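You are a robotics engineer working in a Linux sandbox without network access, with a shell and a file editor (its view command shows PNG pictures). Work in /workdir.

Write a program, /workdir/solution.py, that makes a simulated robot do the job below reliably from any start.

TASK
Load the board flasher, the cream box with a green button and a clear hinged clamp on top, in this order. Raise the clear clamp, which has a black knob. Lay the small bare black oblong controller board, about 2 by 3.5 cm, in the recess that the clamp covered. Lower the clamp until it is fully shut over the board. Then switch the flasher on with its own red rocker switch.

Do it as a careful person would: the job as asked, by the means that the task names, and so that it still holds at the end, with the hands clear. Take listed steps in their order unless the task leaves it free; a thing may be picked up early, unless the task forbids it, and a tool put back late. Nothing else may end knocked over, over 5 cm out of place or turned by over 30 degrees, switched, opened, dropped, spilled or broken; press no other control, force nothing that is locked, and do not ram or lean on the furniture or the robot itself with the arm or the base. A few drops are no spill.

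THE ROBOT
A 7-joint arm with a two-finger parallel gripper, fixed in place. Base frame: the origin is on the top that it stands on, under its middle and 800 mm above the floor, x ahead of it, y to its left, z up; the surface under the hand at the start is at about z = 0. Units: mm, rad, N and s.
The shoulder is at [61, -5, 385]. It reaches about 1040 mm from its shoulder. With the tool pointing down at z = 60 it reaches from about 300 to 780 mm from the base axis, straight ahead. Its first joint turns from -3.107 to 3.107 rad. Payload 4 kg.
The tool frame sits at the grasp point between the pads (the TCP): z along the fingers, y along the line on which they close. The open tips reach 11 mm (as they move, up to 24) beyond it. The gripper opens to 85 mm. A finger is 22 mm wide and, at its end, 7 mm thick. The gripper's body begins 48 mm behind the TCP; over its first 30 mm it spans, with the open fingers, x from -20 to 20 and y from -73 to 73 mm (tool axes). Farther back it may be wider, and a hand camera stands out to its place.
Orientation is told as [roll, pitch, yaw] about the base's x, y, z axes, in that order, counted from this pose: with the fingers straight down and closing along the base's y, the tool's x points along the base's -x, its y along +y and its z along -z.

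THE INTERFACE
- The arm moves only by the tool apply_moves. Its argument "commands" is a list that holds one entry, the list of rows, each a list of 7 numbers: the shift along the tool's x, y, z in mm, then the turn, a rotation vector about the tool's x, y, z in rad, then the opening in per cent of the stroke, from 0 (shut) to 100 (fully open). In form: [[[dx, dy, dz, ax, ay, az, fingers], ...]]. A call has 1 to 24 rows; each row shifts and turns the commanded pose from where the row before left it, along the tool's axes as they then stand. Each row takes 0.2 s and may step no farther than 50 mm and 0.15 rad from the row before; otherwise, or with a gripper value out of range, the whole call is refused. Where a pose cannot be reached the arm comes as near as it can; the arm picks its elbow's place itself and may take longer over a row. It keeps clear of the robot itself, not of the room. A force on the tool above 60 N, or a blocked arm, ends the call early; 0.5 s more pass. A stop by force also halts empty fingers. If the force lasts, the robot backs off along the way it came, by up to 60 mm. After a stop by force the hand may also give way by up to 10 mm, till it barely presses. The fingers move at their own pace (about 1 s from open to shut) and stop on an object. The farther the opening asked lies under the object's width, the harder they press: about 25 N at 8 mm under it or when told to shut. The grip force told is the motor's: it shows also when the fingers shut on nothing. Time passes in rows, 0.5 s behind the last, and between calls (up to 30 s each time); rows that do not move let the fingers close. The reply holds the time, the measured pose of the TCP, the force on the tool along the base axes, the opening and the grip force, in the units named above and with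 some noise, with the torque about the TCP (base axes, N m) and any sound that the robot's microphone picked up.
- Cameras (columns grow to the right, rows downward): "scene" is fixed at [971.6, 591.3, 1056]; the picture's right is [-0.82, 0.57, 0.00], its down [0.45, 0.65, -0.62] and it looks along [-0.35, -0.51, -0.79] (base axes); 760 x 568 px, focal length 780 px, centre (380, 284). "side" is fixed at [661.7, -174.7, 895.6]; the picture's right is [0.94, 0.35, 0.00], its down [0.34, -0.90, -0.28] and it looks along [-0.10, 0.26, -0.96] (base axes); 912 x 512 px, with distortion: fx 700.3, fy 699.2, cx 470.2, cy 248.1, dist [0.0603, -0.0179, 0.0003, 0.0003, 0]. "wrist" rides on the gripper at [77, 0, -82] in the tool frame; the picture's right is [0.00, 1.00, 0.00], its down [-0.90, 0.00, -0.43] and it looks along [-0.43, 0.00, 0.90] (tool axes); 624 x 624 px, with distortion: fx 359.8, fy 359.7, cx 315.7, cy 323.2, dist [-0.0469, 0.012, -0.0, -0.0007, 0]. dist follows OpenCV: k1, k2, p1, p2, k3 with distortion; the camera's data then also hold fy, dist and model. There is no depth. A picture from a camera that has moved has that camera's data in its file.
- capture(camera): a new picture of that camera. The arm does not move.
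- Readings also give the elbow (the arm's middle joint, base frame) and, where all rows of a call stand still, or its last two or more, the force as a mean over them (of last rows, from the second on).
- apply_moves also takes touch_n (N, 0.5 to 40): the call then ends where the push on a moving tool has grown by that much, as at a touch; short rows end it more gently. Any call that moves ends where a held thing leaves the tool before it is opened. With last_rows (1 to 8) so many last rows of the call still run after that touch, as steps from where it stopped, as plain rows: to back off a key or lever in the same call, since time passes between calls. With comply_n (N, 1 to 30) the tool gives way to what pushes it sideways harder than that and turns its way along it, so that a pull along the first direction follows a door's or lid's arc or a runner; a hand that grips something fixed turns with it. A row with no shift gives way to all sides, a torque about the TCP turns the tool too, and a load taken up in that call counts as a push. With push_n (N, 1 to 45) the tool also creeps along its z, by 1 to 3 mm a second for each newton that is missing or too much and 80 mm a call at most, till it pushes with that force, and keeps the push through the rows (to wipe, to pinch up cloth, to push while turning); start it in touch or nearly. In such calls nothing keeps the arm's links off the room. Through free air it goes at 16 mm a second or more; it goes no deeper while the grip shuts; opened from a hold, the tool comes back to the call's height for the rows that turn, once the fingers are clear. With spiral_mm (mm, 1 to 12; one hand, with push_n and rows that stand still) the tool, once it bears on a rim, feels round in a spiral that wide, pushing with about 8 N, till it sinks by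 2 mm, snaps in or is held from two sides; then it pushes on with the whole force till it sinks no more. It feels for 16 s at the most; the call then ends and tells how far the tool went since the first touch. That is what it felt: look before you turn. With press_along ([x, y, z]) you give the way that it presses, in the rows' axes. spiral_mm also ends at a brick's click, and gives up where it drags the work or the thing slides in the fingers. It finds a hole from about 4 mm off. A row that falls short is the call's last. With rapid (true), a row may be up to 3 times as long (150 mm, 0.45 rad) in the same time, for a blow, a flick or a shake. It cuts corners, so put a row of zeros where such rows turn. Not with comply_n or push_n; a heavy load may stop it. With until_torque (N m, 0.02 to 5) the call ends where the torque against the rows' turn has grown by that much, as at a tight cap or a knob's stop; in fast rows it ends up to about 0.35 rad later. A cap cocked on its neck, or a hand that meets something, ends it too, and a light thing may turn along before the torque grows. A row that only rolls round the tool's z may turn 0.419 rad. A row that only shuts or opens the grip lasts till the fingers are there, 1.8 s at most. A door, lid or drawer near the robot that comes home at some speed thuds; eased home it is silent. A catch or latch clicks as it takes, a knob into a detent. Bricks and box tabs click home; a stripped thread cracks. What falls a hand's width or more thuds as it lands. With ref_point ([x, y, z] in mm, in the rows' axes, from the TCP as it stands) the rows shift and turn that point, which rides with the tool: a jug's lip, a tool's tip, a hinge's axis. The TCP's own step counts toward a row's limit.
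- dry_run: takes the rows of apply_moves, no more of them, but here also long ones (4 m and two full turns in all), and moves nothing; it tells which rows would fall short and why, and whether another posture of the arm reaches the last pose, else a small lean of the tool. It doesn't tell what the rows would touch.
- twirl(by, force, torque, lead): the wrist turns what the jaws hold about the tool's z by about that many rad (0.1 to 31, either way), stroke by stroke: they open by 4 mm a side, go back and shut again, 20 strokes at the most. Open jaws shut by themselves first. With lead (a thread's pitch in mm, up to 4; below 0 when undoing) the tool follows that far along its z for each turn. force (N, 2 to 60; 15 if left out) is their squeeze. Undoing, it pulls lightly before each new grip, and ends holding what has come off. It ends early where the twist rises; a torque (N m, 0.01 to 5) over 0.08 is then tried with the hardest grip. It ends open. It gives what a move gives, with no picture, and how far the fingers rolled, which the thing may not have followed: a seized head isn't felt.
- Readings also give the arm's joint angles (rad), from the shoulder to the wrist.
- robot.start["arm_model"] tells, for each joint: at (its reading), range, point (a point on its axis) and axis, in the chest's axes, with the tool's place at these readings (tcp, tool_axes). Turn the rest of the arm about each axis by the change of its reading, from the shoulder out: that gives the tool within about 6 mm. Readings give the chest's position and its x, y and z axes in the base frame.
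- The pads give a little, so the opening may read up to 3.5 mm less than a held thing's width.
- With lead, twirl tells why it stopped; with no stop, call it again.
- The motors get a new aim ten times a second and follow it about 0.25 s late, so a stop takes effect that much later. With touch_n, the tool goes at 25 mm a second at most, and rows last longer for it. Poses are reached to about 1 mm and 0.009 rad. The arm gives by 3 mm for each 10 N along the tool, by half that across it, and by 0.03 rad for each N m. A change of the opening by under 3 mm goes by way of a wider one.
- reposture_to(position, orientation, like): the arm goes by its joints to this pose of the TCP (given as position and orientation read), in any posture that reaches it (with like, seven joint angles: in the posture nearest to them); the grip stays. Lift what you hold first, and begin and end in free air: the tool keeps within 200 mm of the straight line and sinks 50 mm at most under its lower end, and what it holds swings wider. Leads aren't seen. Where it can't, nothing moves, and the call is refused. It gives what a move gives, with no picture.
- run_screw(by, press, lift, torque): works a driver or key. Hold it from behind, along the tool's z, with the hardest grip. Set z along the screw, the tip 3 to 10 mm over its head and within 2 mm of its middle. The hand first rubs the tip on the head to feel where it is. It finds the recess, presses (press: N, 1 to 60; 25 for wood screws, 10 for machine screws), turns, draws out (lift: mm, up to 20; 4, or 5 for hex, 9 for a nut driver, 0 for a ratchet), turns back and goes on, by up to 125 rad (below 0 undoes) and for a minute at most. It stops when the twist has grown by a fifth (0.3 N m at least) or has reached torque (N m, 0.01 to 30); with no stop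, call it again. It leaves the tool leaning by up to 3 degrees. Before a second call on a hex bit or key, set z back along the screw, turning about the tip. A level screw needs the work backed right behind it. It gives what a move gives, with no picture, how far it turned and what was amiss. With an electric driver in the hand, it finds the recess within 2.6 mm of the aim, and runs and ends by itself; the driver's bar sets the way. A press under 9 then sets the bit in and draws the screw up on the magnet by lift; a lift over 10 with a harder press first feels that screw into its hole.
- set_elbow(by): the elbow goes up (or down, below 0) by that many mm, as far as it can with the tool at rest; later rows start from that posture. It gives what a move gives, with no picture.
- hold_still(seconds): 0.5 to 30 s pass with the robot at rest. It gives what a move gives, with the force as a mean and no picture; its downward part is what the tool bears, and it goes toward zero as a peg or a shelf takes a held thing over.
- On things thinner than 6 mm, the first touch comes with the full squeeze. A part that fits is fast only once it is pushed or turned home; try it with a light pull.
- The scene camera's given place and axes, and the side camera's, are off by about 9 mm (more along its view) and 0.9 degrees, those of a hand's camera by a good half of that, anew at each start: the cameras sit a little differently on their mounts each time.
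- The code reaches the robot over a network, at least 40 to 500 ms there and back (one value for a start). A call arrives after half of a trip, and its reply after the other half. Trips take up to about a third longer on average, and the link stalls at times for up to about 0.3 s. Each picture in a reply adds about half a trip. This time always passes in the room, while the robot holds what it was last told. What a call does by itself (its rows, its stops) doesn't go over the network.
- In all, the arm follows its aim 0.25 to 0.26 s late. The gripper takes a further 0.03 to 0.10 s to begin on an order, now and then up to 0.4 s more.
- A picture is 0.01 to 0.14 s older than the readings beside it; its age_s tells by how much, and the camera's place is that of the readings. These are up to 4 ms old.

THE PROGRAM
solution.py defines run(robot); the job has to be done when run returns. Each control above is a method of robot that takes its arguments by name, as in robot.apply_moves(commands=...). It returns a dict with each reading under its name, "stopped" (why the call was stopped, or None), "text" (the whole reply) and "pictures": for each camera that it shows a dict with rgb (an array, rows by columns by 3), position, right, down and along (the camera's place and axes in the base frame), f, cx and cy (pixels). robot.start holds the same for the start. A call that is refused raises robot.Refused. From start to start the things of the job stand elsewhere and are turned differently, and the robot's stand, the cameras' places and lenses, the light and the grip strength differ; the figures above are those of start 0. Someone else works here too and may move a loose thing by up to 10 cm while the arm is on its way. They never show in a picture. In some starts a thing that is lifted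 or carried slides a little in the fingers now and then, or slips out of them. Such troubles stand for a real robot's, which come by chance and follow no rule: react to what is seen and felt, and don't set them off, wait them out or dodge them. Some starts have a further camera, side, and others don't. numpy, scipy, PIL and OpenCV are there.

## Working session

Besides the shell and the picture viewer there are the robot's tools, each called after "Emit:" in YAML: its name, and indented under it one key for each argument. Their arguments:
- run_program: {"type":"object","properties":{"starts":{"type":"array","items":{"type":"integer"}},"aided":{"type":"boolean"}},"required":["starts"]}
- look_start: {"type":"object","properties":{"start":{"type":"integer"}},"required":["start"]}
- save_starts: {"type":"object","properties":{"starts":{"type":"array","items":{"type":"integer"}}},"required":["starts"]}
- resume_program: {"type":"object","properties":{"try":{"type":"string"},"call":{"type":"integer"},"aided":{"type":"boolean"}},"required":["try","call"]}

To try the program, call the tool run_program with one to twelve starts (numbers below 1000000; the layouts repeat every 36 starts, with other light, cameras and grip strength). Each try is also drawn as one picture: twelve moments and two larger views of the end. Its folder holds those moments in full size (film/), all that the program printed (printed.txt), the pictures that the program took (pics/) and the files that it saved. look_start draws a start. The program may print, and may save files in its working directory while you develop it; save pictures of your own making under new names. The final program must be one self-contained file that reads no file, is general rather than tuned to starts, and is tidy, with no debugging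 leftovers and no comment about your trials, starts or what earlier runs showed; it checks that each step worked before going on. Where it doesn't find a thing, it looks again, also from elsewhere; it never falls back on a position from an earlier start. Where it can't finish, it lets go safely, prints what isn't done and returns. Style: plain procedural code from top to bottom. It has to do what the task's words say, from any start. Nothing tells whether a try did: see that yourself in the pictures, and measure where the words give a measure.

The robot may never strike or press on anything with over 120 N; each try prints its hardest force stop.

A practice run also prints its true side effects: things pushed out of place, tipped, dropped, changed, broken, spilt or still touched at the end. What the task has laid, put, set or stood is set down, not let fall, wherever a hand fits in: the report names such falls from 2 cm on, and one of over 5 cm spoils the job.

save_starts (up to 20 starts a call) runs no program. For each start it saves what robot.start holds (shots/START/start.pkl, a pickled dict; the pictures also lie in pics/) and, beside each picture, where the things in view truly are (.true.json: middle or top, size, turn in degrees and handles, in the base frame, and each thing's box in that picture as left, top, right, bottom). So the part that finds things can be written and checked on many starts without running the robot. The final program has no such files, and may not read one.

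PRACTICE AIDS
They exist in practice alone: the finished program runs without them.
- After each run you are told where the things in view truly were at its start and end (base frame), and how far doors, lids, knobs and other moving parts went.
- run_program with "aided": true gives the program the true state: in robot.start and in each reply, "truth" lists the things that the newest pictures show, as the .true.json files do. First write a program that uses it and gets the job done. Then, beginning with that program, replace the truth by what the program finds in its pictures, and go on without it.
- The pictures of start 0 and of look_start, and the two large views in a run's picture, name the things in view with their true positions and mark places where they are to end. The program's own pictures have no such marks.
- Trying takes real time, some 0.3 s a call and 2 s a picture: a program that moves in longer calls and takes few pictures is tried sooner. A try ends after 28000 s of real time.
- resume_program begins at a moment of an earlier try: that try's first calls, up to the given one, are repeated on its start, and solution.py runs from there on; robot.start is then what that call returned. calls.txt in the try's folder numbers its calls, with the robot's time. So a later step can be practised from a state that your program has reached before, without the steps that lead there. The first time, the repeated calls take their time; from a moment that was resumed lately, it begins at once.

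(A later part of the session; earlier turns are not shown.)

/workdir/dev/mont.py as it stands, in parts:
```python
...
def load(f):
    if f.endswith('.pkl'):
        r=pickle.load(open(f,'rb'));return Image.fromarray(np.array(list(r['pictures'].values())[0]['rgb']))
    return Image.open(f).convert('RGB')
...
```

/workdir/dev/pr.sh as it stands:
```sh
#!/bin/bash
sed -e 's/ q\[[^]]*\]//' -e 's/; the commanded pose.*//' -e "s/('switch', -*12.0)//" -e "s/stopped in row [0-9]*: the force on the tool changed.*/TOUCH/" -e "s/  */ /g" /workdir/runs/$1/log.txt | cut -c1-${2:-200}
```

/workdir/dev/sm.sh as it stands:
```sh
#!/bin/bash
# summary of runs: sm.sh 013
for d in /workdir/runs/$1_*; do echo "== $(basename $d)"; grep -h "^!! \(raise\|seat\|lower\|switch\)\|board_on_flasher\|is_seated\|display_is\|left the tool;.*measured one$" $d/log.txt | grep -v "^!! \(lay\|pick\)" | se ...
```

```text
truly, at the end (base frame, mm): flasher clamp middle [803.0, 26.0, 57.0], turned to -0.0 degrees (shut 0.0, open 105.0); controller board middle [802.0, 26.0, 48.0], turned -58.0 degrees; flasher nest top [803.0, 26.0, 45.0], turned -58.0 degrees; flasher switch middle [727.0, 8.0, 25.0], turned to 12.0 degrees (shut -12.0, open 12.0); flash button middle [814.0, -32.0, 47.0], slid to -0.0 (shut 0.0, open 3.0); board flasher middle [809.0, 6.0, 31.0], turned -58.0 degrees; cable middle [641.0, 56.0, 6.0], turned to 0.0 degrees (shut -55.0, open 55.0); cable middle [602.0, 18.0, 6.0], turned to 0.0 degrees (shut -55.0, open 55.0); white ribbon cable middle [624.0, 75.0, 6.0], turned -45.0 degrees; white ribbon cable middle [583.0, 36.0, 6.0], turned -45.0 degrees; cable middle [607.0, 92.0, 6.0], turned to -0.0 degrees (shut -55.0, open 55.0); bag of audio jacks middle [682.0, 139.0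, 8.0], turned -45.0 degrees; cable middle [556.0, -25.0, 6.0], turned to -0.0 degrees (shut -55.0, open 55.0); cable middle [565.0, 52.0, 6.0], turned to -0.0 degrees (shut -55.0, open 55.0); cable middle [590.0, 111.0, 6.0], turned to -0.0 degrees (shut -55.0, open 55.0); white ribbon cable middle [538.0, -7.0, 6.0], turned -45.0 degrees
truly, parts that move: flasher clamp turns from 0 (shut) to 105 (open) degrees: -0 at the start, -0 to 101.9 on the way, -0 at the end; flasher switch turns from -12 (shut) to 12 (open) degrees: -12 at the start, -12 to 12 on the way, 12 at the end; sensor box lid turns from 0 (shut) to 182 (open) degrees: 160.1 at the start, 160.1 to 160.1 on the way, 160.1 at the end; controller box lid turns from 0 (shut) to 182 (open) degrees: 180.3 at the start, 180.3 to 180.3 on the way, 180.3 at the end; flash button slides from 0 (shut) to 3 (open) mm: -0 at the start, -0 to -0 on the way, -0 at the end; cable turns from -55 (shut) to 55 (open) degrees: 0 at the start, 0 to 0 on the way, 0 at the end; cable turns from -55 (shut) to 55 (open) degrees: -0 at the start, -0 to -0 on the way, -0 at the end; cable turns from -55 (shut) to 55 (open) degrees: 0 at the start, 0 to 0 on the way, 0 at the end
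Setback: the board does not lie flat in the recess
The board is clamped in the flasher and the flasher is on.

start 87: the program ran to its end; ended at 636 s after 295 calls; force stops 0; side effects: none; picture: runs/025_start87/film.png
truly, at the start (base frame, mm): flasher clamp middle [816.0, -39.0, 57.0], turned to -0.0 degrees (shut 0.0, open 105.0); controller board middle [507.0, -38.0, 7.0], turned -146.0 degrees; flasher nest top [816.0, -39.0, 45.0], turned -68.0 degrees; flasher switch middle [738.0, -43.0, 25.0], turned to -12.0 degrees (shut -12.0, open 12.0); key tester switch middle [574.0, -291.0, 21.0], turned to -12.0 degrees (shut -12.0, open 12.0); test key a middle [597.0, -277.0, 44.0], slid to -0.0 (shut 0.0, open 4.0); test key s middle [617.0, -297.0, 44.0], slid to -0.0 (shut 0.0, open 4.0); test key d middle [637.0, -317.0, 44.0], slid to -0.0 (shut 0.0, open 4.0); test key f middle [656.0, -336.0, 44.0], slid to -0.0 (shut 0.0, open 4.0); cross screwdriver middle [573.0, -219.0, 15.0], turned 43.0 degrees; key tester middle [646.0, -288.0, 20.0], turned -45.0 degrees; brown key switch middle [682.0, -424.0, 12.0], turned -39.0 degrees; brown key switch middle [687.0, -448.0, 12.0], turned 133.0 degrees; block battery middle [697.0, -286.0, 31.0], turned -45.0 degrees; brown key switch middle [699.0, -411.0, 12.0], turned -169.0 degrees; wrapped base plate middle [451.0, -111.0, 9.0], turned -45.0 degrees
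truly, at the end (base frame, mm): flasher clamp middle [818.0, -40.0, 57.0], turned to -0.0 degrees (shut 0.0, open 105.0); controller board middle [817.0, -41.0, 48.0], turned -68.0 degrees; flasher nest top [817.0, -40.0, 45.0], turned -68.0 degrees; flasher switch middle [740.0, -44.0, 25.0], turned to 12.0 degrees (shut -12.0, open 12.0); flash button middle [818.0, -99.0, 47.0], slid to -0.0 (shut 0.0, open 3.0); board flasher middle [819.0, -61.0, 31.0], turned -68.0 degrees; cable middle [677.0, 22.0, 6.0], turned to 0.0 degrees (shut -55.0, open 55.0); cable middle [637.0, -17.0, 6.0], turned to 0.0 degrees (shut -55.0, open 55.0); white ribbon cable middle [659.0, 40.0, 6.0], turned -45.0 degrees; white ribbon cable middle [619.0, 1.0, 6.0], turned -45.0 degrees; cable middle [592.0, -60.0, 6.0], turned to 0.0 degrees (shut -55.0, open 55.0); cable middle [643.0, 57.0, 6.0], turned to -0.0 degrees (shut -55.0, open 55.0); cable middle [601.0, 17.0, 6.0], turned to -0.0 degrees (shut -55.0, open 55.0); white ribbon cable middle [574.0, -42.0, 6.0], turned -45.0 degrees; bag of audio jacks middle [718.0, 104.0, 8.0], turned -45.0 degrees; keycap puller middle [722.0, -220.0, 8.0], turned -37.0 degrees
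truly, parts that move: flasher clamp turns from 0 (shut) to 105 (open) degrees: -0 at the start, -0 to 100.2 on the way, -0 at the end; flasher switch turns from -12 (shut) to 12 (open) degrees: -12 at the start, -12 to 12 on the way, 12 at the end; key tester switch turns from -12 (shut) to 12 (open) degrees: -12 at the start, -12 to -12 on the way, -12 at the end; test key a slides from 0 (shut) to 4 (open) mm: -0 at the start, -0 to -0 on the way, -0 at the end; test key s slides from 0 (shut) to 4 (open) mm: -0 at the start, -0 to -0 on the way, -0 at the end; test key d slides from 0 (shut) to 4 (open) mm: -0 at the start, -0 to -0 on the way, -0 at the end; test key f slides from 0 (shut) to 4 (open) mm: -0 at the start, -0 to -0 on the way, -0 at the end; flash button slides from 0 (shut) to 3 (open) mm: -0 at the start, -0 to -0 on the way, -0 at the end
Setback: stopped in row 22: the held thing left the tool; the commanded pose is now the measured one
Setback: stopped in row 3: the held thing left the tool; the commanded pose is now the measured one
Setback: the fingers do not hold the board's socket
Setback: stopped in row 3: the held thing left the tool; the commanded pose is now the measured one
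Setback: stopped in row 21: the held thing left the tool; the commanded pose is now the measured one
Setback: stopped in row 3: the held thing left the tool; the commanded pose is now the measured one
Setback: the board does not lie flat in the recess
The board is clamped in the flasher and the flasher is on.

start 82: the program ran to its end; ended at 770 s after 343 calls; force stops 0; side effects: none; picture: runs/025_start82/film.png
truly, at the start (base frame, mm): flasher clamp middle [821.0, -25.0, 57.0], turned to -0.0 degrees (shut 0.0, open 105.0); controller board middle [467.0, 0.0, 7.0], turned -45.0 degrees; flasher nest top [822.0, -25.0, 45.0], turned 25.0 degrees; flasher switch middle [830.0, -102.0, 25.0], turned to -12.0 degrees (shut -12.0, open 12.0); sensor chip middle [462.0, 175.0, 12.0], turned -50.0 degrees; controller box lid middle [442.0, 135.0, 8.0], turned to 180.3 degrees (shut 0.0, open 182.0); round sensor board middle [489.0, 159.0, 11.0], turned -51.0 degrees; sensor lens middle [479.0, 188.0, 12.0], turned -51.0 degrees; sensor box middle [481.0, 167.0, 9.0], turned -51.0 degrees; controller box middle [398.0, 100.0, 10.0], turned -51.0 degrees; sensor box lid middle [523.0, 200.0, 18.0], turned to 160.1 degrees (shut 0.0, open 182.0); rainbow ribbon cable middle [480.0, 108.0, 5.0], turned -45.0 degrees; cable middle [457.0, 89.0, 5.0], turned to 0.0 degrees (shut -55.0, open 55.0); cable middle [503.0, 126.0, 5.0], turned to -0.0 degrees (shut -55.0, open 55.0); cable middle [435.0, 71.0, 5.0], turned to 0.0 degrees (shut -55.0, open 55.0); cable middle [512.0, 105.0, 6.0], turned to -0.0 degrees (shut -55.0, open 55.0)
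truly, at the end (base frame, mm): flasher clamp middle [819.0, -24.0, 57.0], turned to -0.0 degrees (shut 0.0, open 105.0); controller board middle [819.0, -25.0, 48.0], turned 24.0 degrees; flasher nest top [819.0, -24.0, 45.0], turned 24.0 degrees; flasher switch middle [826.0, -101.0, 25.0], turned to 12.0 degrees (shut -12.0, open 12.0); label printer switch middle [883.0, -138.0, 31.0], turned to -12.0 degrees (shut -12.0, open 12.0); trackball middle [785.0, -162.0, 21.0], turned -45.0 degrees; print button middle [949.0, -168.0, 80.0], slid to -0.0 (shut 0.0, open 3.0); flash button middle [878.0, -21.0, 47.0], slid to -0.0 (shut 0.0, open 3.0); ball rest ring middle [785.0, -162.0, 4.0], turned -45.0 degrees; board flasher middle [840.0, -21.0, 31.0], turned 24.0 degrees; label printer middle [953.0, -122.0, 39.0], turned -45.0 degrees; label printer lid middle [982.0, -92.0, 82.0], turned to -0.0 degrees (shut 0.0, open 105.0); number keycap middle [864.0, -241.0, 22.0], turned -45.0 degrees; case screw middle [760.0, -231.0, 7.0], turned 25.0 degrees; number keycap middle [884.0, -261.0, 22.0], turned -45.0 degrees; brass insert middle [777.0, -249.0, 7.0], turned -127.0 degrees
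truly, parts that move: flasher clamp turns from 0 (shut) to 105 (open) degrees: -0 at the start, -0 to 104.7 on the way, -0 at the end; flasher switch turns from -12 (shut) to 12 (open) degrees: -12 at the start, -12 to 12 on the way, 12 at the end; controller box lid turns from 0 (shut) to 182 (open) degrees: 180.3 at the start, 180.3 to 180.3 on the way, 180.3 at the end; sensor box lid turns from 0 (shut) to 182 (open) degrees: 160.1 at the start, 160.1 to 160.1 on the way, 160.1 at the end; cable turns from -55 (shut) to 55 (open) degrees: 0 at the start, 0 to 0 on the way, 0 at the end; cable turns from -55 (shut) to 55 (open) degrees: -0 at the start, -0 to -0 on the way, -0 at the end; cable turns from -55 (shut) to 55 (open) degrees: 0 at the start, 0 to 0 on the way, 0 at the end; cable turns from -55 (shut) to 55 (open) degrees: -0 at the start, -0 to -0 on the way, -0 at the end
Setback: the board does not lie flat in the recess
Setback: stopped in row 3: the held thing left the tool; the commanded pose is now the measured one
Setback: the board does not lie flat in the recess
Setback: the board does not lie flat in the recess
Setback: the board does not lie flat in the recess
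Setback: stopped in row 2: the held thing left the tool; the commanded pose is now the measured one
Setback: the board does not lie flat in the recess
The board is clamped in the flasher and the flasher is on.

start 92: the program ran to its end; ended at 169 s after 82 calls; force stops 0; side effects: none; picture: runs/025_start92/film.png
truly, at the start (base frame, mm): flasher clamp middle [833.0, -67.0, 57.0], turned to -0.0 degrees (shut 0.0, open 105.0); controller board middle [502.0, -24.0, 7.0], turned 35.0 degrees; flasher nest top [834.0, -68.0, 45.0], turned 43.0 degrees; flasher switch middle [865.0, -139.0, 25.0], turned to -12.0 degrees (shut -12.0, open 12.0); cable middle [556.0, -25.0, 6.0], turned to 0.0 degrees (shut -55.0, open 55.0); white ribbon cable middle [538.0, -7.0, 6.0], turned -45.0 degrees; cable middle [521.0, 10.0, 6.0], turned to -0.0 degrees (shut -55.0, open 55.0); cable middle [503.0, 28.0, 6.0], turned to -0.0 degrees (shut -55.0, open 55.0); cable middle [601.0, 18.0, 6.0], turned to 0.0 degrees (shut -55.0, open 55.0); white ribbon cable middle [583.0, 36.0, 6.0], turned -45.0 degrees; cable middle [565.0, 53.0, 6.0], turned to -0.0 degrees (shut -55.0, open 55.0); cable middle [470.0, 36.0, 5.0], turned to 0.0 degrees (shut -55.0, open 55.0); cable middle [448.0, 17.0, 5.0], turned to 0.0 degrees (shut -55.0, open 55.0); cable middle [493.0, 54.0, 5.0], turned to 0.0 degrees (shut -55.0, open 55.0); cable middle [547.0, 70.0, 6.0], turned to -0.0 degrees (shut -55.0, open 55.0); wrapped base plate middle [416.0, -76.0, 9.0], turned -45.0 degrees
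truly, at the end (base frame, mm): flasher clamp middle [834.0, -71.0, 57.0], turned to -0.0 degrees (shut 0.0, open 105.0); controller board middle [834.0, -71.0, 48.0], turned 45.0 degrees; flasher nest top [834.0, -71.0, 45.0], turned 45.0 degrees; flasher switch middle [868.0, -141.0, 25.0], turned to -12.0 degrees (shut -12.0, open 12.0); label printer switch middle [919.0, -173.0, 31.0], turned to -12.0 degrees (shut -12.0, open 12.0); trackball middle [820.0, -198.0, 21.0], turned -45.0 degrees; print button middle [984.0, -203.0, 80.0], slid to -0.0 (shut 0.0, open 3.0); flash button middle [887.0, -47.0, 47.0], slid to -0.0 (shut 0.0, open 3.0); ball rest ring middle [820.0, -198.0, 4.0], turned -45.0 degrees; board flasher middle [852.0, -61.0, 31.0], turned 45.0 degrees; label printer middle [988.0, -157.0, 39.0], turned -45.0 degrees; label printer lid middle [1018.0, -127.0, 82.0], turned to -0.0 degrees (shut 0.0, open 105.0); number keycap middle [900.0, -277.0, 22.0], turned -45.0 degrees; number keycap middle [919.0, -297.0, 22.0], turned -45.0 degrees; case screw middle [796.0, -266.0, 7.0], turned 25.0 degrees; brass insert middle [812.0, -285.0, 7.0], turned -127.0 degrees
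truly, parts that move: flasher clamp turns from 0 (shut) to 105 (open) degrees: -0 at the start, -0 to 104.1 on the way, -0 at the end; flasher switch turns from -12 (shut) to 12 (open) degrees: -12 at the start, -12 to -12 on the way, -12 at the end; cable turns from -55 (shut) to 55 (open) degrees: 0 at the start, 0 to 0 on the way, 0 at the end; cable turns from -55 (shut) to 55 (open) degrees: -0 at the start, -0 to -0 on the way, -0 at the end; cable turns from -55 (shut) to 55 (open) degrees: -0 at the start, -0 to -0 on the way, -0 at the end; cable turns from -55 (shut) to 55 (open) degrees: 0 at the start, 0 to 0 on the way, 0 at the end; cable turns from -55 (shut) to 55 (open) degrees: -0 at the start, -0 to -0 on the way, -0 at the end; cable turns from -55 (shut) to 55 (open) degrees: 0 at the start, 0 to 0 on the way, 0 at the end
The board is clamped in the flasher and the flasher is on.

start 103: the program ran to its end; ended at 213 s after 110 calls; force stops 0; side effects: none; picture: runs/025_start103/film.png
truly, at the start (base frame, mm): flasher clamp middle [837.0, -71.0, 57.0], turned to -0.0 degrees (shut 0.0, open 105.0); controller board middle [531.0, -63.0, 7.0], turned -123.0 degrees; flasher nest top [838.0, -72.0, 45.0], turned 44.0 degrees; flasher switch middle [871.0, -142.0, 25.0], turned to -12.0 degrees (shut -12.0, open 12.0); test key a middle [562.0, -242.0, 44.0], slid to -0.0 (shut 0.0, open 4.0); key tester switch middle [539.0, -256.0, 21.0], turned to -12.0 degrees (shut -12.0, open 12.0); cross screwdriver middle [537.0, -184.0, 15.0], turned 43.0 degrees; wrapped base plate middle [416.0, -76.0, 9.0], turned -45.0 degrees; test key s middle [581.0, -261.0, 44.0], slid to -0.0 (shut 0.0, open 4.0); test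 key d middle [601.0, -281.0, 44.0], slid to -0.0 (shut 0.0, open 4.0); key tester middle [610.0, -252.0, 20.0], turned -45.0 degrees; test key f middle [621.0, -301.0, 44.0], slid to -0.0 (shut 0.0, open 4.0); wrapped right keyboard case middle [307.0, 30.0, 28.0], turned -45.0 degrees; cable middle [448.0, 17.0, 5.0], turned to 0.0 degrees (shut -55.0, open 55.0); block battery middle [662.0, -250.0, 31.0], turned -45.0 degrees; cable middle [556.0, -25.0, 6.0], turned to 0.0 degrees (shut -55.0, open 55.0)
truly, at the end (base frame, mm): flasher clamp middle [837.0, -71.0, 57.0], turned to -0.0 degrees (shut 0.0, open 105.0); controller board middle [838.0, -71.0, 48.0], turned 43.0 degrees; flasher nest top [838.0, -71.0, 45.0], turned 44.0 degrees; flasher switch middle [870.0, -141.0, 25.0], turned to 12.0 degrees (shut -12.0, open 12.0); label printer switch middle [919.0, -173.0, 31.0], turned to -12.0 degrees (shut -12.0, open 12.0); print button middle [984.0, -203.0, 80.0], slid to -0.0 (shut 0.0, open 3.0); trackball middle [820.0, -198.0, 21.0], turned -45.0 degrees; flash button middle [891.0, -48.0, 47.0], slid to -0.0 (shut 0.0, open 3.0); ball rest ring middle [820.0, -198.0, 4.0], turned -45.0 degrees; board flasher middle [856.0, -61.0, 31.0], turned 44.0 degrees; label printer middle [988.0, -157.0, 39.0], turned -45.0 degrees; label printer lid middle [1018.0, -127.0, 82.0], turned to -0.0 degrees (shut 0.0, open 105.0); number keycap middle [900.0, -277.0, 22.0], turned -45.0 degrees; number keycap middle [919.0, -297.0, 22.0], turned -45.0 degrees; keycap sampler middle [919.0, -297.0, 9.0], turned -45.0 degrees; case screw middle [802.0, -282.0, 7.0], turned 101.0 degrees
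truly, parts that move: flasher clamp turns from 0 (shut) to 105 (open) degrees: -0 at the start, -0 to 102.2 on the way, -0 at the end; flasher switch turns from -12 (shut) to 12 (open) degrees: -12 at the start, -12 to 12 on the way, 12 at the end; test key a slides from 0 (shut) to 4 (open) mm: -0 at the start, -0 to -0 on the way, -0 at the end; key tester switch turns from -12 (shut) to 12 (open) degrees: -12 at the start, -12 to -12 on the way, -12 at the end; test key s slides from 0 (shut) to 4 (open) mm: -0 at the start, -0 to -0 on the way, -0 at the end; test key d slides from 0 (shut) to 4 (open) mm: -0 at the start, -0 to -0 on the way, -0 at the end; test key f slides from 0 (shut) to 4 (open) mm: -0 at the start, -0 to -0 on the way, -0 at the end; cable turns from -55 (shut) to 55 (open) degrees: 0 at the start, 0 to 0 on the way, 0 at the end
The board is clamped in the flasher and the flasher is on.

start 107: the program ran to its end; ended at 1267 s after 557 calls; force stops 0; side effects: none; picture: runs/025_start107/film.png
truly, at the start (base frame, mm): flasher clamp middle [813.0, 78.0, 57.0], turned to -0.0 degrees (shut 0.0, open 105.0); controller board middle [475.0, 64.0, 9.0], turned 96.0 degrees; flasher nest top [814.0, 77.0, 45.0], turned 17.0 degrees; flasher switch middle [811.0, 0.0, 25.0], turned to -12.0 degrees (shut -12.0, open 12.0); sensor box lid middle [523.0, 200.0, 18.0], turned to 160.1 degrees (shut 0.0, open 182.0); cable middle [545.0, 165.0, 5.0], turned to -0.0 degrees (shut -55.0, open 55.0); sensor lens middle [479.0, 188.0, 12.0], turned -51.0 degrees; round sensor board middle [489.0, 159.0, 11.0], turned -51.0 degrees; bag of diodes middle [599.0, 224.0, 9.0], turned -45.0 degrees; cable middle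 [554.0, 146.0, 6.0], turned to -0.0 degrees (shut -55.0, open 55.0); cable middle [524.0, 145.0, 5.0], turned to -0.0 degrees (shut -55.0, open 55.0); sensor box middle [481.0, 167.0, 9.0], turned -51.0 degrees; sensor chip middle [462.0, 175.0, 12.0], turned -50.0 degrees; bag of thumb boards middle [556.0, 270.0, 7.0], turned -45.0 degrees; cable middle [572.0, 128.0, 6.0], turned to -0.0 degrees (shut -55.0, open 55.0); cable middle [503.0, 126.0, 5.0], turned to -0.0 degrees (shut -55.0, open 55.0)
truly, at the end (base frame, mm): flasher clamp middle [803.0, 130.0, 95.0], turned to 105.0 degrees (shut 0.0, open 105.0); controller board middle [818.0, 79.0, 48.0], turned 16.0 degrees; flasher nest top [818.0, 79.0, 45.0], turned 16.0 degrees; flasher switch middle [814.0, 1.0, 25.0], turned to -12.0 degrees (shut -12.0, open 12.0); flash button middle [876.0, 74.0, 47.0], slid to -0.0 (shut 0.0, open 3.0); board flasher middle [839.0, 79.0, 31.0], turned 16.0 degrees; board flasher plug middle [1002.0, 182.0, 88.0], turned -45.0 degrees; board flasher cord middle [904.0, 209.0, 10.0]; label printer lid middle [982.0, -92.0, 82.0], turned to -0.0 degrees (shut 0.0, open 105.0); bag of audio jacks middle [647.0, 175.0, 8.0], turned -45.0 degrees; label printer switch middle [883.0, -138.0, 31.0], turned to -12.0 degrees (shut -12.0, open 12.0); cable middle [606.0, 92.0, 6.0], turned to 0.0 degrees (shut -55.0, open 55.0); label printer middle [953.0, -122.0, 39.0], turned -45.0 degrees; print button middle [949.0, -168.0, 80.0], slid to -0.0 (shut 0.0, open 3.0); white ribbon cable middle [588.0, 110.0, 6.0], turned -45.0 degrees; trackball middle [785.0, -162.0, 21.0], turned -45.0 degrees
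truly, parts that move: flasher clamp turns from 0 (shut) to 105 (open) degrees: -0 at the start, -0 to 105 on the way, 105 at the end; flasher switch turns from -12 (shut) to 12 (open) degrees: -12 at the start, -12 to -12 on the way, -12 at the end; sensor box lid turns from 0 (shut) to 182 (open) degrees: 160.1 at the start, 160.1 to 160.1 on the way, 160.1 at the end; cable turns from -55 (shut) to 55 (open) degrees: -0 at the start, -0 to -0 on the way, -0 at the end; cable turns from -55 (shut) to 55 (open) degrees: -0 at the start, -0 to -0 on the way, -0 at the end; cable turns from -55 (shut) to 55 (open) degrees: -0 at the start, -0 to -0 on the way, -0 at the end; cable turns from -55 (shut) to 55 (open) degrees: -0 at the start, -0 to -0 on the way, -0 at the end; cable turns from -55 (shut) to 55 (open) degrees: -0 at the start, -0 to -0 on the way, -0 at the end
Setback: the board does not lie flat in the recess
Setback: stopped in row 3: the held thing left the tool; the commanded pose is now the measured one
Setback: the board is not in the fingers
Setback: the board is not in the fingers
Setback: the board is not in the fingers
Setback: stopped in row 3: the held thing left the tool; the commanded pose is now the measured one
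Setback: stopped in row 3: the held thing left the tool; the commanded pose is now the measured one
Setback: the board is not in the fingers
Setback: the board is not in the fingers
Setback: the board is not in the fingers
Setback: the board is not in the fingers
Setback: the board is not in the fingers
Setback: the board is not in the fingers
Setback: the board is not in the fingers
Setback: the board is not in the fingers
Setback: the board is not in the fingers
Setback: the board is not in the fingers
Setback: the board is not in the fingers
Setback: the board is not in the fingers
Setback: the board is not in the fingers
Setback: the board is not in the fingers
Setback: the board is not in the fingers
Setback: the board is not in the fingers
Setback: the board is not in the fingers
Not done: laying the board in the recess, shutting the clamp, switching the flasher on

start 72: the program ran to its end; ended at 171 s after 82 calls; force stops 0; side effects: none; picture: runs/025_start72/film.png
truly, at the start (base frame, mm): flasher clamp middle [822.0, 40.0, 57.0], turned to -0.0 degrees (shut 0.0, open 105.0); controller board middle [524.0, 29.0, 9.0], turned 39.0 degrees; flasher nest top [821.0, 40.0, 45.0], turned -43.0 degrees; flasher switch middle [753.0, 4.0, 25.0], turned to -12.0 degrees (shut -12.0, open 12.0); cable middle [521.0, 10.0, 6.0], turned to -0.0 degrees (shut -55.0, open 55.0); white ribbon cable middle [538.0, -7.0, 6.0], turned -45.0 degrees; cable middle [503.0, 28.0, 6.0], turned to 0.0 degrees (shut -55.0, open 55.0); cable middle [448.0, 17.0, 5.0], turned to 0.0 degrees (shut -55.0, open 55.0); cable middle [556.0, -25.0, 6.0], turned to 0.0 degrees (shut -55.0, open 55.0); cable middle [470.0, 36.0, 5.0], turned to 0.0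 degrees (shut -55.0, open 55.0); cable middle [493.0, 54.0, 5.0], turned to 0.0 degrees (shut -55.0, open 55.0); wrapped base plate middle [416.0, -76.0, 9.0], turned -45.0 degrees; controller box middle [434.0, 65.0, 10.0], turned -51.0 degrees; rainbow ribbon cable middle [515.0, 72.0, 5.0], turned -45.0 degrees; cable middle [565.0, 53.0, 6.0], turned to -0.0 degrees (shut -55.0, open 55.0); cable middle [547.0, 70.0, 6.0], turned to -0.0 degrees (shut -55.0, open 55.0)
truly, at the end (base frame, mm): flasher clamp middle [823.0, 41.0, 57.0], turned to -0.0 degrees (shut 0.0, open 105.0); controller board middle [822.0, 41.0, 48.0], turned -44.0 degrees; flasher nest top [822.0, 41.0, 45.0], turned -43.0 degrees; flasher switch middle [754.0, 5.0, 25.0], turned to 12.0 degrees (shut -12.0, open 12.0); flash button middle [848.0, -12.0, 47.0], slid to -0.0 (shut 0.0, open 3.0); board flasher middle [833.0, 23.0, 31.0], turned -43.0 degrees; cable middle [641.0, 57.0, 6.0], turned to 0.0 degrees (shut -55.0, open 55.0); cable middle [602.0, 18.0, 6.0], turned to 0.0 degrees (shut -55.0, open 55.0); white ribbon cable middle [624.0, 75.0, 6.0], turned -45.0 degrees; bag of audio jacks middle [682.0, 139.0, 8.0], turned -45.0 degrees; white ribbon cable middle [583.0, 36.0, 6.0], turned -45.0 degrees; cable middle [607.0, 93.0, 6.0], turned to -0.0 degrees (shut -55.0, open 55.0); keycap puller middle [686.0, -185.0, 8.0], turned -37.0 degrees; cable middle [556.0, -25.0, 6.0], turned to 0.0 degrees (shut -55.0, open 55.0); cable middle [565.0, 53.0, 6.0], turned to -0.0 degrees (shut -55.0, open 55.0); trackball middle [820.0, -198.0, 21.0], turned -45.0 degrees
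truly, parts that move: flasher clamp turns from 0 (shut) to 105 (open) degrees: -0 at the start, -0 to 99.8 on the way, -0 at the end; flasher switch turns from -12 (shut) to 12 (open) degrees: -12 at the start, -12 to 12 on the way, 12 at the end; cable turns from -55 (shut) to 55 (open) degrees: -0 at the start, -0.3 to -0 on the way, 0 at the end; cable turns from -55 (shut) to 55 (open) degrees: 0 at the start, 0 to 0.1 on the way, -0 at the end; cable turns from -55 (shut) to 55 (open) degrees: 0 at the start, 0 to 0 on the way, 0 at the end; cable turns from -55 (shut) to 55 (open) degrees: 0 at the start, 0 to 0 on the way, 0 at the end; cable turns from -55 (shut) to 55 (open) degrees: 0 at the start, 0 to 0 on the way, 0 at the end; cable turns from -55 (shut) to 55 (open) degrees: 0 at the start, 0 to 0 on the way, 0 at the end
The board is clamped in the flasher and the flasher is on.
```

```bash
cd /workdir/dev && ./sm.sh 025 | cut -c1-170 | grep -v "left the tool\|arm was blocked\|not in the fingers"; ./pr.sh 025_start104 220 | head -30
```

```text
== 025_start103
 = board_on_flasher [ 0.47 0.11 46.54] rpy [ 0.3 0.8 -0.3]
 = is_seated True
 = display_is_lit False
 = display_is_lit True
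== 025_start104
!! raise_clamp stopped in row 10: the force on the tool passed its limit at 81 N (the readings are from after the stop)
!! raise_clamp stopped in row 7: the force on the tool passed its limit at 60 N (the readings are from after the stop)
!! raise_clamp stopped in row 5: the force on the tool passed its limit at 60 N (the readings are from after the stop)
== 025_start107
 = board_on_flasher [-0.35 -0.25 48.16] rpy [-5.5 0.9 0.4]
 = is_seated False
!! seat_board the board does not lie flat in the recess
== 025_start72
 = board_on_flasher [-0.3 -0.03 46.75] rpy [-0.5 0.6 -0.4]
 = is_seated True
 = display_is_lit False
 = display_is_lit True
== 025_start74
 = board_on_flasher [ 0.06 0.18 45.67] rpy [0.1 0.6 0.5]
 = is_seated True
 = display_is_lit False
 = display_is_lit True
== 025_start76
 = board_on_flasher [-0.28 -0.23 46.69] rpy [ 0.1 0.6 -0.2]
 = is_seated True
 = display_is_lit False
 = display_is_lit True
== 025_start78
 = board_on_flasher [ 0.5 -0.51 48.1 ] rpy [-0.6 0.3 0.9]
 = is_seated True
 = display_is_lit False
 = display_is_lit True
== 025_start81
 = board_on_flasher [ 0.05 1.12 47.41] rpy [1.6 0.6 0.6]
 = is_seated False
!! seat_board the board does not lie flat in the recess
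 = board_on_flasher [-0.31 -0.2 46.37] rpy [-0. 0.6 0.1]
 = is_seated True
 = display_is_lit False
 = display_is_lit True
== 025_start82
 = board_on_flasher [ 1.15 0.19 48.81] rpy [-0.6 -8.8 -2.2]
 = is_seated False
!! seat_board the board does not lie flat in the recess
 = board_on_flasher [ 0.08 1.16 47.52] rpy [1.8 0.9 0.2]
 = is_seated False
!! seat_board the board does not lie flat in the recess
 = board_on_flasher [-0.43 1.08 48.76] rpy [3.9 1.8 0.8]
 = is_seated False
!! seat_board the board does not lie flat in the recess
 = board_on_flasher [-0.93 -0.43 50.22] rpy [-5.2 10.5 -0.3]
 = is_seated False
!! seat_board the board does not lie flat in the recess
 = board_on_flasher [ 0.09 1.76 48.92] rpy [4.2 1.7 0.3]
 = is_seated False
!! seat_board the board does not lie flat in the recess
 = board_on_flasher [-0.42 -0.24 47.05] rpy [-0.5 1. 0.1]
 = is_seated True
 = display_is_lit False
 = display_is_lit True
== 025_start87
!! seat_board the fingers do not hold the board's socket
 = board_on_flasher [ 0.25 -1.8 47.65] rpy [-5. 0.4 0.7]
 = is_seated False
!! seat_board the board does not lie flat in the recess
 = board_on_flasher [ 0.23 -0.72 47.34] rpy [-0.1 0.5 0.4]
 = is_seated True
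 = display_is_lit False
 = display_is_lit True
== 025_start88
!! seat_board the board had to be put right first
!! seat_board the board is no longer where it was
 = board_on_flasher [ 0.36 -0.79 48.32] rpy [-0.6 0.4 0.9]
 = is_seated True
 = display_is_lit False
 = display_is_lit True
== 025_start92
 = board_on_flasher [-0.25 0.31 47.42] rpy [-0.6 1.1 -0.2]
 = is_seated True
 = display_is_lit True
>> raise_clamp
>> find_flasher
 #1 capture taken
 #2 capture taken
 = spot_flasher (0.957 [ 645.72 -282.62 0. ] rpy [ 0. 0. 60.])
 #3 t2.9 [221.1, -422.4, 337.8] [-0.043, -0.25, 0.497] F[4.5, 1.9, -0.9] w85.3 stopped in row 10: the force on the tool passed its limit at 81 N (the readings are from after the stop)
!! find_flasher stopped in row 10: the force on the tool passed its limit at 81 N (the readings are from after the stop)
!! raise_clamp stopped in row 10: the force on the tool passed its limit at 81 N (the readings are from after the stop)
>> let_go
 #4 t4.1 [216.7, -422.6, 336.2] [-0.035, -0.143, 0.482] F[-0.52, -0.3, -0.38] w85.3 stops so far: 1, the hardest at 81 N
 #5 t5.0 [216.7, -422.6, 336.2] [-0.035, -0.145, 0.482] F[-0.96, -0.18, -0.62] w85.3 stops so far: 1, the hardest at 81 N
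>> raise_clamp
>> find_flasher
 #6 capture taken
 #7 capture taken
 = spot_flasher (0.956 [ 645.64 -282.67 0. ] rpy [ 0. 0. 60.])
 #8 t7.3 [245.7, -418.9, 320.5] [-0.117, -0.251, 0.843] F[0.4, 0.1, -0.6] w85.3 stopped in row 7: the force on the tool passed its limit at 60 N (the readings are from after the stop)
!! find_flasher stopped in row 7: the force on the tool passed its limit at 60 N (the readings are from after the stop)
!! raise_clamp stopped in row 7: the force on the tool passed its limit at 60 N (the readings are from after the stop)
>> let_go
 #9 t8.5 [243.6, -420.8, 321.0] [-0.115, -0.224, 0.838] F[-0.08, -0.07, 0.05] w85.3 stops so far: 2, the hardest at 81 N
 #10 t9.5 [243.5, -420.8, 320.9] [-0.115, -0.224, 0.838] F[0.13, -0.18, 0.01] w85.3 stops so far: 2, the hardest at 81 N
>> raise_clamp
>> find_flasher
 #11 capture taken
 #12 capture taken
 = spot_flasher (0.955 [ 645.64 -282.67 0. ] rpy [ 0. 0. 60.])
 #13 t11.8 [263.2, -426.6, 308.9] [-0.197, -0.183, 1.131] F[0.6, -1.6, -0.1] w85.3 stopped in row 7: the arm was blocked (hand on something outside)
!! find_flasher stopped in row 7: the arm was blocked (hand on something outside)
!! raise_clamp stopped in row 7: the arm was blocked (hand on something outside)
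```

View /workdir/runs/025_start104/film.png

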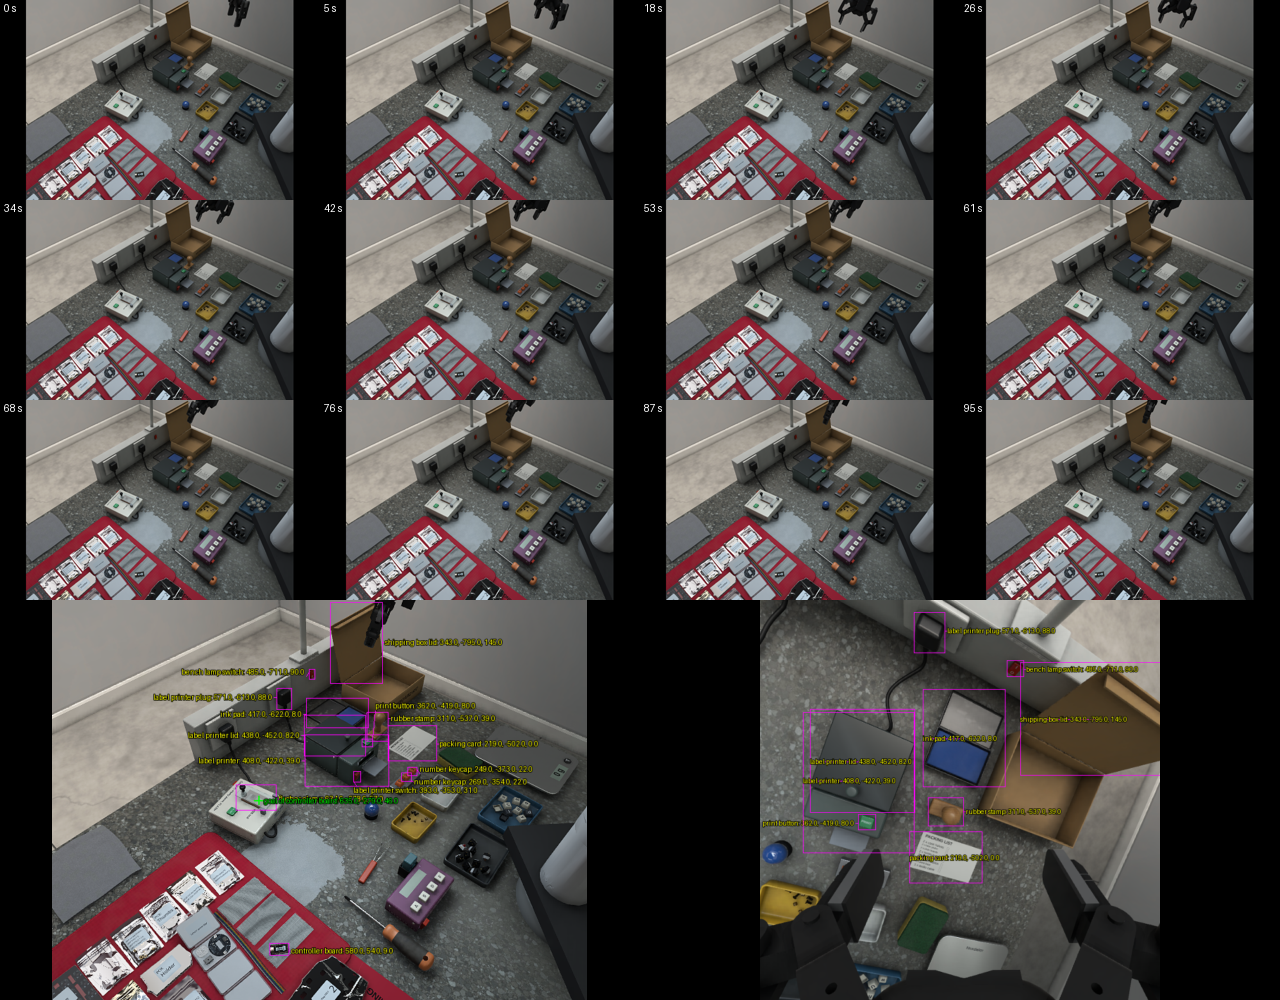

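```bash
cd /workdir && cat dev/t25.py; ./dev/pr.sh 025_start104 200 | grep "^ #.* t" | grep -v "so far" | cut -c1-140; head -3 runs/025_start104/calls.txt; python3 - <<'E'
import pickle,numpy as np
log,_=pickle.load(open('/workdir/runs/025_start104/log.pkl','rb'))
for n,k,a,r in log[:3]:
    print(n,k,{x:r.get(x) for x in('position','orientation','joint angles','elbow')})
print(np.round(log[2][2]['commands'][0],2))
E
ls shots | head -50
```

```text
import sys;from t23 import *
from scipy.spatial.transform import Rotation as Ro
U={2:-760,6:-760,9:-760,10:-760,12:-760,14:-760,18:-760,21:-760,24:-760}
A=np.array([-192.8,773.6,495.1]);D=np.array([.72,-.69,0]);D/=np.linalg.norm(D);E=np.array([-.69*.53,-.72*.53,.85]);E/=np.linalg.norm(E)
def dist(p):
    q=p-A;return np.linalg.norm(q-np.clip(q@D,0,400)*D-np.clip(q@E,0,225)*E)
DOWN=np.diag([-1.,1,-1])
for d in sorted(glob.glob(f'runs/{sys.argv[1]}_*/log.pkl')):
    s=int(d.split('start')[1].split('/')[0])%36;R,off=bench(s)
    if s in U: off=np.array([U[s],0,0.])
    log,_=pickle.load(open(d,'rb'));prev=None;res=[]
    for n,k,a,r in log:
        if k=='apply_moves' and prev is not None:
            p=np.array(prev['position'],float);M=Ro.from_euler('xyz',prev['orientation']).as_matrix()@DOWN;best=1e9
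            rows=a['commands'][0]
            for i,row in enumerate(rows):
                p=p+M@row[:3];M=M@Ro.from_rotvec(row[3:6]).as_matrix()
                el=np.array(prev['elbow'])+(np.array(r['elbow'])-prev['elbow'])*(i+1)/len(rows);w=p-312*M[:,2]
                if not r['stopped'] or i==0: best=min(best,*[dist((w+t*(el-w))@R+off) for t in (0,.15,.3,.5,.75,1)])
            w=np.array(r['position'])-312*(Ro.from_euler('xyz',r['orientation']).as_matrix()@DOWN)[:,2]
            res.append((round(min(best,dist(w@R+off))),n))
        if 'position' in r: prev=r
    print(d.split('/')[1],s,sorted(res)[:8])
 #1 capture taken
 #2 capture taken
 #3 t2.9 [221.1, -422.4, 337.8] [-0.043, -0.25, 0.497] F[4.5, 1.9, -0.9] w85.3 stopped in row 10: the force on the tool passed its limit at 
 #6 capture taken
 #7 capture taken
 #8 t7.3 [245.7, -418.9, 320.5] [-0.117, -0.251, 0.843] F[0.4, 0.1, -0.6] w85.3 stopped in row 7: the force on the tool passed its limit at 
 #11 capture taken
 #12 capture taken
 #13 t11.8 [263.2, -426.6, 308.9] [-0.197, -0.183, 1.131] F[0.6, -1.6, -0.1] w85.3 stopped in row 7: the arm was blocked (hand on something 
 #16 capture taken
 #17 capture taken
 #18 t15.8 [262.4, -437.2, 309.8] [-0.22, -0.11, 1.23] F[-0.2, -0.2, 0.9] w85.3 stopped in row 5: the arm was blocked (hand on something out
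 #21 capture taken
 #22 capture taken
 #23 t19.7 [261.4, -446.6, 311.2] [-0.222, -0.036, 1.335] F[0.6, 0.3, -0.4] w85.3 stopped in row 5: the arm was blocked (hand on something o
 #26 capture taken
 #27 capture taken
 #28 t23.7 [261.0, -454.8, 313.1] [-0.224, 0.03, 1.441] F[0.5, -1.0, -0.1] w85.3 stopped in row 5: the arm was blocked (hand on something ou
 #31 capture taken
 #32 capture taken
 #33 t27.5 [265.8, -460.5, 314.6] [-0.21, 0.078, 1.527] F[-0.1, -0.8, -0.9] w85.3 stopped in row 4: the arm was blocked
 #36 capture taken
 #37 capture taken
 #38 t31.5 [268.4, -469.2, 317.1] [-0.187, 0.145, 1.614] F[0.2, -1.4, 0.0] w85.3 stopped in row 5: the arm was blocked (hand on something ou
 #41 capture taken
 #42 capture taken
 #43 t35.4 [272.1, -475.3, 318.6] [-0.157, 0.192, 1.709] F[0.8, 0.3, -1.0] w85.3 stopped in row 4: the arm was blocked (hand on something ou
 #46 capture taken
 #47 capture taken
 #48 t39.6 [277.9, -483.2, 321.4] [-0.106, 0.246, 1.84] F[0.1, 0.4, -0.6] w85.3 stopped in row 5: the arm was blocked (hand on something out
 #51 capture taken
 #52 capture taken
 #53 t43.5 [290.7, -481.9, 321.8] [-0.094, 0.258, 1.958] F[0.0, 0.5, -0.5] w85.3 stopped in row 4: the arm was blocked
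 #56 capture taken
 #57 capture taken
 #58 t47.1 [294.6, -483.7, 321.9] [-0.073, 0.267, 2.018] F[-0.2, 0.6, -0.5] w85.3 stopped in row 4: the arm was blocked
 #61 capture taken
 #62 capture taken
 #63 t50.9 [299.7, -483.5, 321.8] [-0.065, 0.272, 2.07] F[0.4, 0.4, -0.5] w85.3 stopped in row 4: the arm was blocked (hand on something out
 #66 capture taken
 #67 capture taken
 #68 t54.6 [301.8, -486.2, 321.7] [-0.031, 0.279, 2.133] F[0.3, -1.3, 1.0] w85.3 stopped in row 4: the arm was blocked (hand on something ou
 #71 capture taken
 #72 capture taken
 #73 t58.4 [307.3, -485.3, 321.8] [-0.016, 0.277, 2.201] F[-0.2, 0.5, -0.9] w85.3 stopped in row 4: the arm was blocked
 #76 capture taken
 #77 capture taken
 #78 t62.1 [311.2, -489.9, 322.9] [0.019, 0.295, 2.264] F[-0.2, -0.4, -1.3] w85.3 stopped in row 4: the arm was blocked
 #81 capture taken
 #82 capture taken
 #83 t66.0 [317.6, -491.7, 324.6] [0.057, 0.299, 2.346] F[0.2, -0.2, -0.1] w85.3 stopped in row 4: the arm was blocked
 #86 capture taken
 #87 capture taken
 #88 t69.9 [320.3, -494.4, 326.0] [0.093, 0.3, 2.414] F[-0.6, -0.4, -0.3] w85.3 stopped in row 4: the arm was blocked
 #91 capture taken
 #92 capture taken
 #93 t73.8 [326.3, -501.1, 329.5] [0.154, 0.309, 2.508] F[1.0, 0.3, -0.5] w85.3 stopped in row 5: the arm was blocked (hand on something out
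 #96 capture taken
 #97 capture taken
 #98 t77.8 [334.4, -499.8, 329.0] [0.169, 0.286, 2.609] F[-1.4, -1.3, 1.7] w85.3 stopped in row 5: the force on the tool passed its limit at
 #101 capture taken
 #102 capture taken
 #103 t81.5 [339.9, -501.3, 328.6] [0.194, 0.281, 2.657] F[-0.7, -0.2, -0.7] w85.3 stopped in row 3: the arm was blocked
 #106 capture taken
 #107 capture taken
 #108 t85.1 [348.5, -497.7, 326.5] [0.178, 0.271, 2.716] F[-0.4, -0.3, -0.8] w85.3 stopped in row 3: the arm was blocked
 #111 capture taken
 #112 capture taken
 #113 t88.8 [351.6, -500.5, 328.1] [0.215, 0.263, 2.763] F[-0.4, 1.3, 1.3] w85.3 stopped in row 4: the arm was blocked (hand on something ou
 #116 capture taken
 #117 capture taken
 #118 t92.5 [354.0, -504.4, 329.9] [0.251, 0.255, 2.81] F[0.5, 0.0, 0.5] w85.3 stopped in row 4: the arm was blocked
1 0.1 s capture
2 0.2 s capture
3 2.9 s apply_moves
1 capture {'position': None, 'orientation': None, 'joint angles': None, 'elbow': None}
2 capture {'position': None, 'orientation': None, 'joint angles': None, 'elbow': None}
3 apply_moves {'position': [221.1, -422.4, 337.8], 'orientation': [-0.043, -0.25, 0.497], 'joint angles': [-1.431, 0.419, -0.072, 1.587, -0.241, 1.176, -1.187], 'elbow': [80.2, -171.3, 769.6]}
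[[ 0.00e+00  0.00e+00  0.00e+00  0.00e+00  0.00e+00  0.00e+00  1.00e+02]
 [-8.35e+00  2.97e+00  3.33e+00  0.00e+00 -0.00e+00 -8.00e-02  1.00e+02]
 [-8.55e+00  2.33e+00  3.34e+00  0.00e+00 -0.00e+00 -8.00e-02  1.00e+02]
 [-8.69e+00  1.67e+00  3.36e+00  0.00e+00 -0.00e+00 -8.00e-02  1.00e+02]
 [-8.79e+00  1.01e+00  3.38e+00  0.00e+00 -0.00e+00 -8.00e-02  1.00e+02]
 [-8.83e+00  3.50e-01  3.39e+00  0.00e+00 -0.00e+00 -8.00e-02  1.00e+02]
 [-8.83e+00 -3.20e-01  3.41e+00  0.00e+00 -0.00e+00 -8.00e-02  1.00e+02]
 [-8.77e+00 -9.80e-01  3.43e+00  0.00e+00 -0.00e+00 -8.00e-02  1.00e+02]
 [-8.67e+00 -1.64e+00  3.44e+00  0.00e+00 -0.00e+00 -8.00e-02  1.00e+02]
 [-8.51e+00 -2.29e+00  3.46e+00  0.00e+00 -0.00e+00 -8.00e-02  1.00e+02]
 [-8.31e+00 -2.92e+00  3.48e+00  0.00e+00 -0.00e+00 -8.00e-02  1.00e+02]
 [-8.06e+00 -3.53e+00  3.49e+00  0.00e+00 -0.00e+00 -8.00e-02  1.00e+02]
 [-7.77e+00 -4.12e+00  3.51e+00  0.00e+00 -0.00e+00 -8.00e-02  1.00e+02]
 [-7.43e+00 -4.69e+00  3.53e+00  0.00e+00 -0.00e+00 -8.00e-02  1.00e+02]
 [-7.06e+00 -5.22e+00  3.54e+00  0.00e+00 -0.00e+00 -8.00e-02  1.00e+02]
 [-6.64e+00 -5.73e+00  3.56e+00  0.00e+00 -0.00e+00 -8.00e-02  1.00e+02]
 [-6.19e+00 -6.20e+00  3.58e+00  0.00e+00 -0.00e+00 -8.00e-02  1.00e+02]
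 [-5.71e+00 -6.64e+00  3.59e+00  0.00e+00  0.00e+00 -7.00e-02  1.00e+02]
 [-5.20e+00 -7.04e+00  3.61e+00  0.00e+00  0.00e+00 -7.00e-02  1.00e+02]
 [-4.67e+00 -7.40e+00  3.63e+00  0.00e+00  0.00e+00 -7.00e-02  1.00e+02]
 [-4.11e+00 -7.71e+00  3.64e+00  0.00e+00  0.00e+00 -7.00e-02  1.00e+02]
 [-3.53e+00 -7.99e+00  3.66e+00  0.00e+00  0.00e+00 -7.00e-02  1.00e+02]
 [-2.93e+00 -8.22e+00  3.68e+00  0.00e+00  0.00e+00 -7.00e-02  1.00e+02]
 [-2.32e+00 -8.40e+00  3.69e+00  0.00e+00  0.00e+00 -7.00e-02  1.00e+02]]
0
1
10
11
12
13
14
15
16
17
18
19
2
20
21
22
23
24
25
26
27
28
29
3
30
31
32
33
34
35
4
5
6
7
8
9
```

Emit:
look_start:
  start: 104

```text
t: 0.0
position: [182.8, -421.9, 347.5]
orientation: [0.0, 0.0, 0.0]
contact_force: [-0.3, 0.8, 0.0]
ft_torque: [0.01, 0.0, 0.0]
grip_width: 85.3
gripper_force: 0.1
joint angles: [-1.23, 0.361, 0.084, 1.606, -0.031, 1.175, -1.82]
elbow: [100.3, -141.3, 777.9]
chest position: [0.1, -0.1, 384.8]
chest axes: [[1.0, 0.0002, 0.0], [-0.0002, 1.0, 0.0], [0.0, 0.0, 1.0]]
pictures: runs/026_start104/pics/000_scene.png, runs/026_start104/pics/000_wrist.png, runs/026_start104/pics/000_side.png
```

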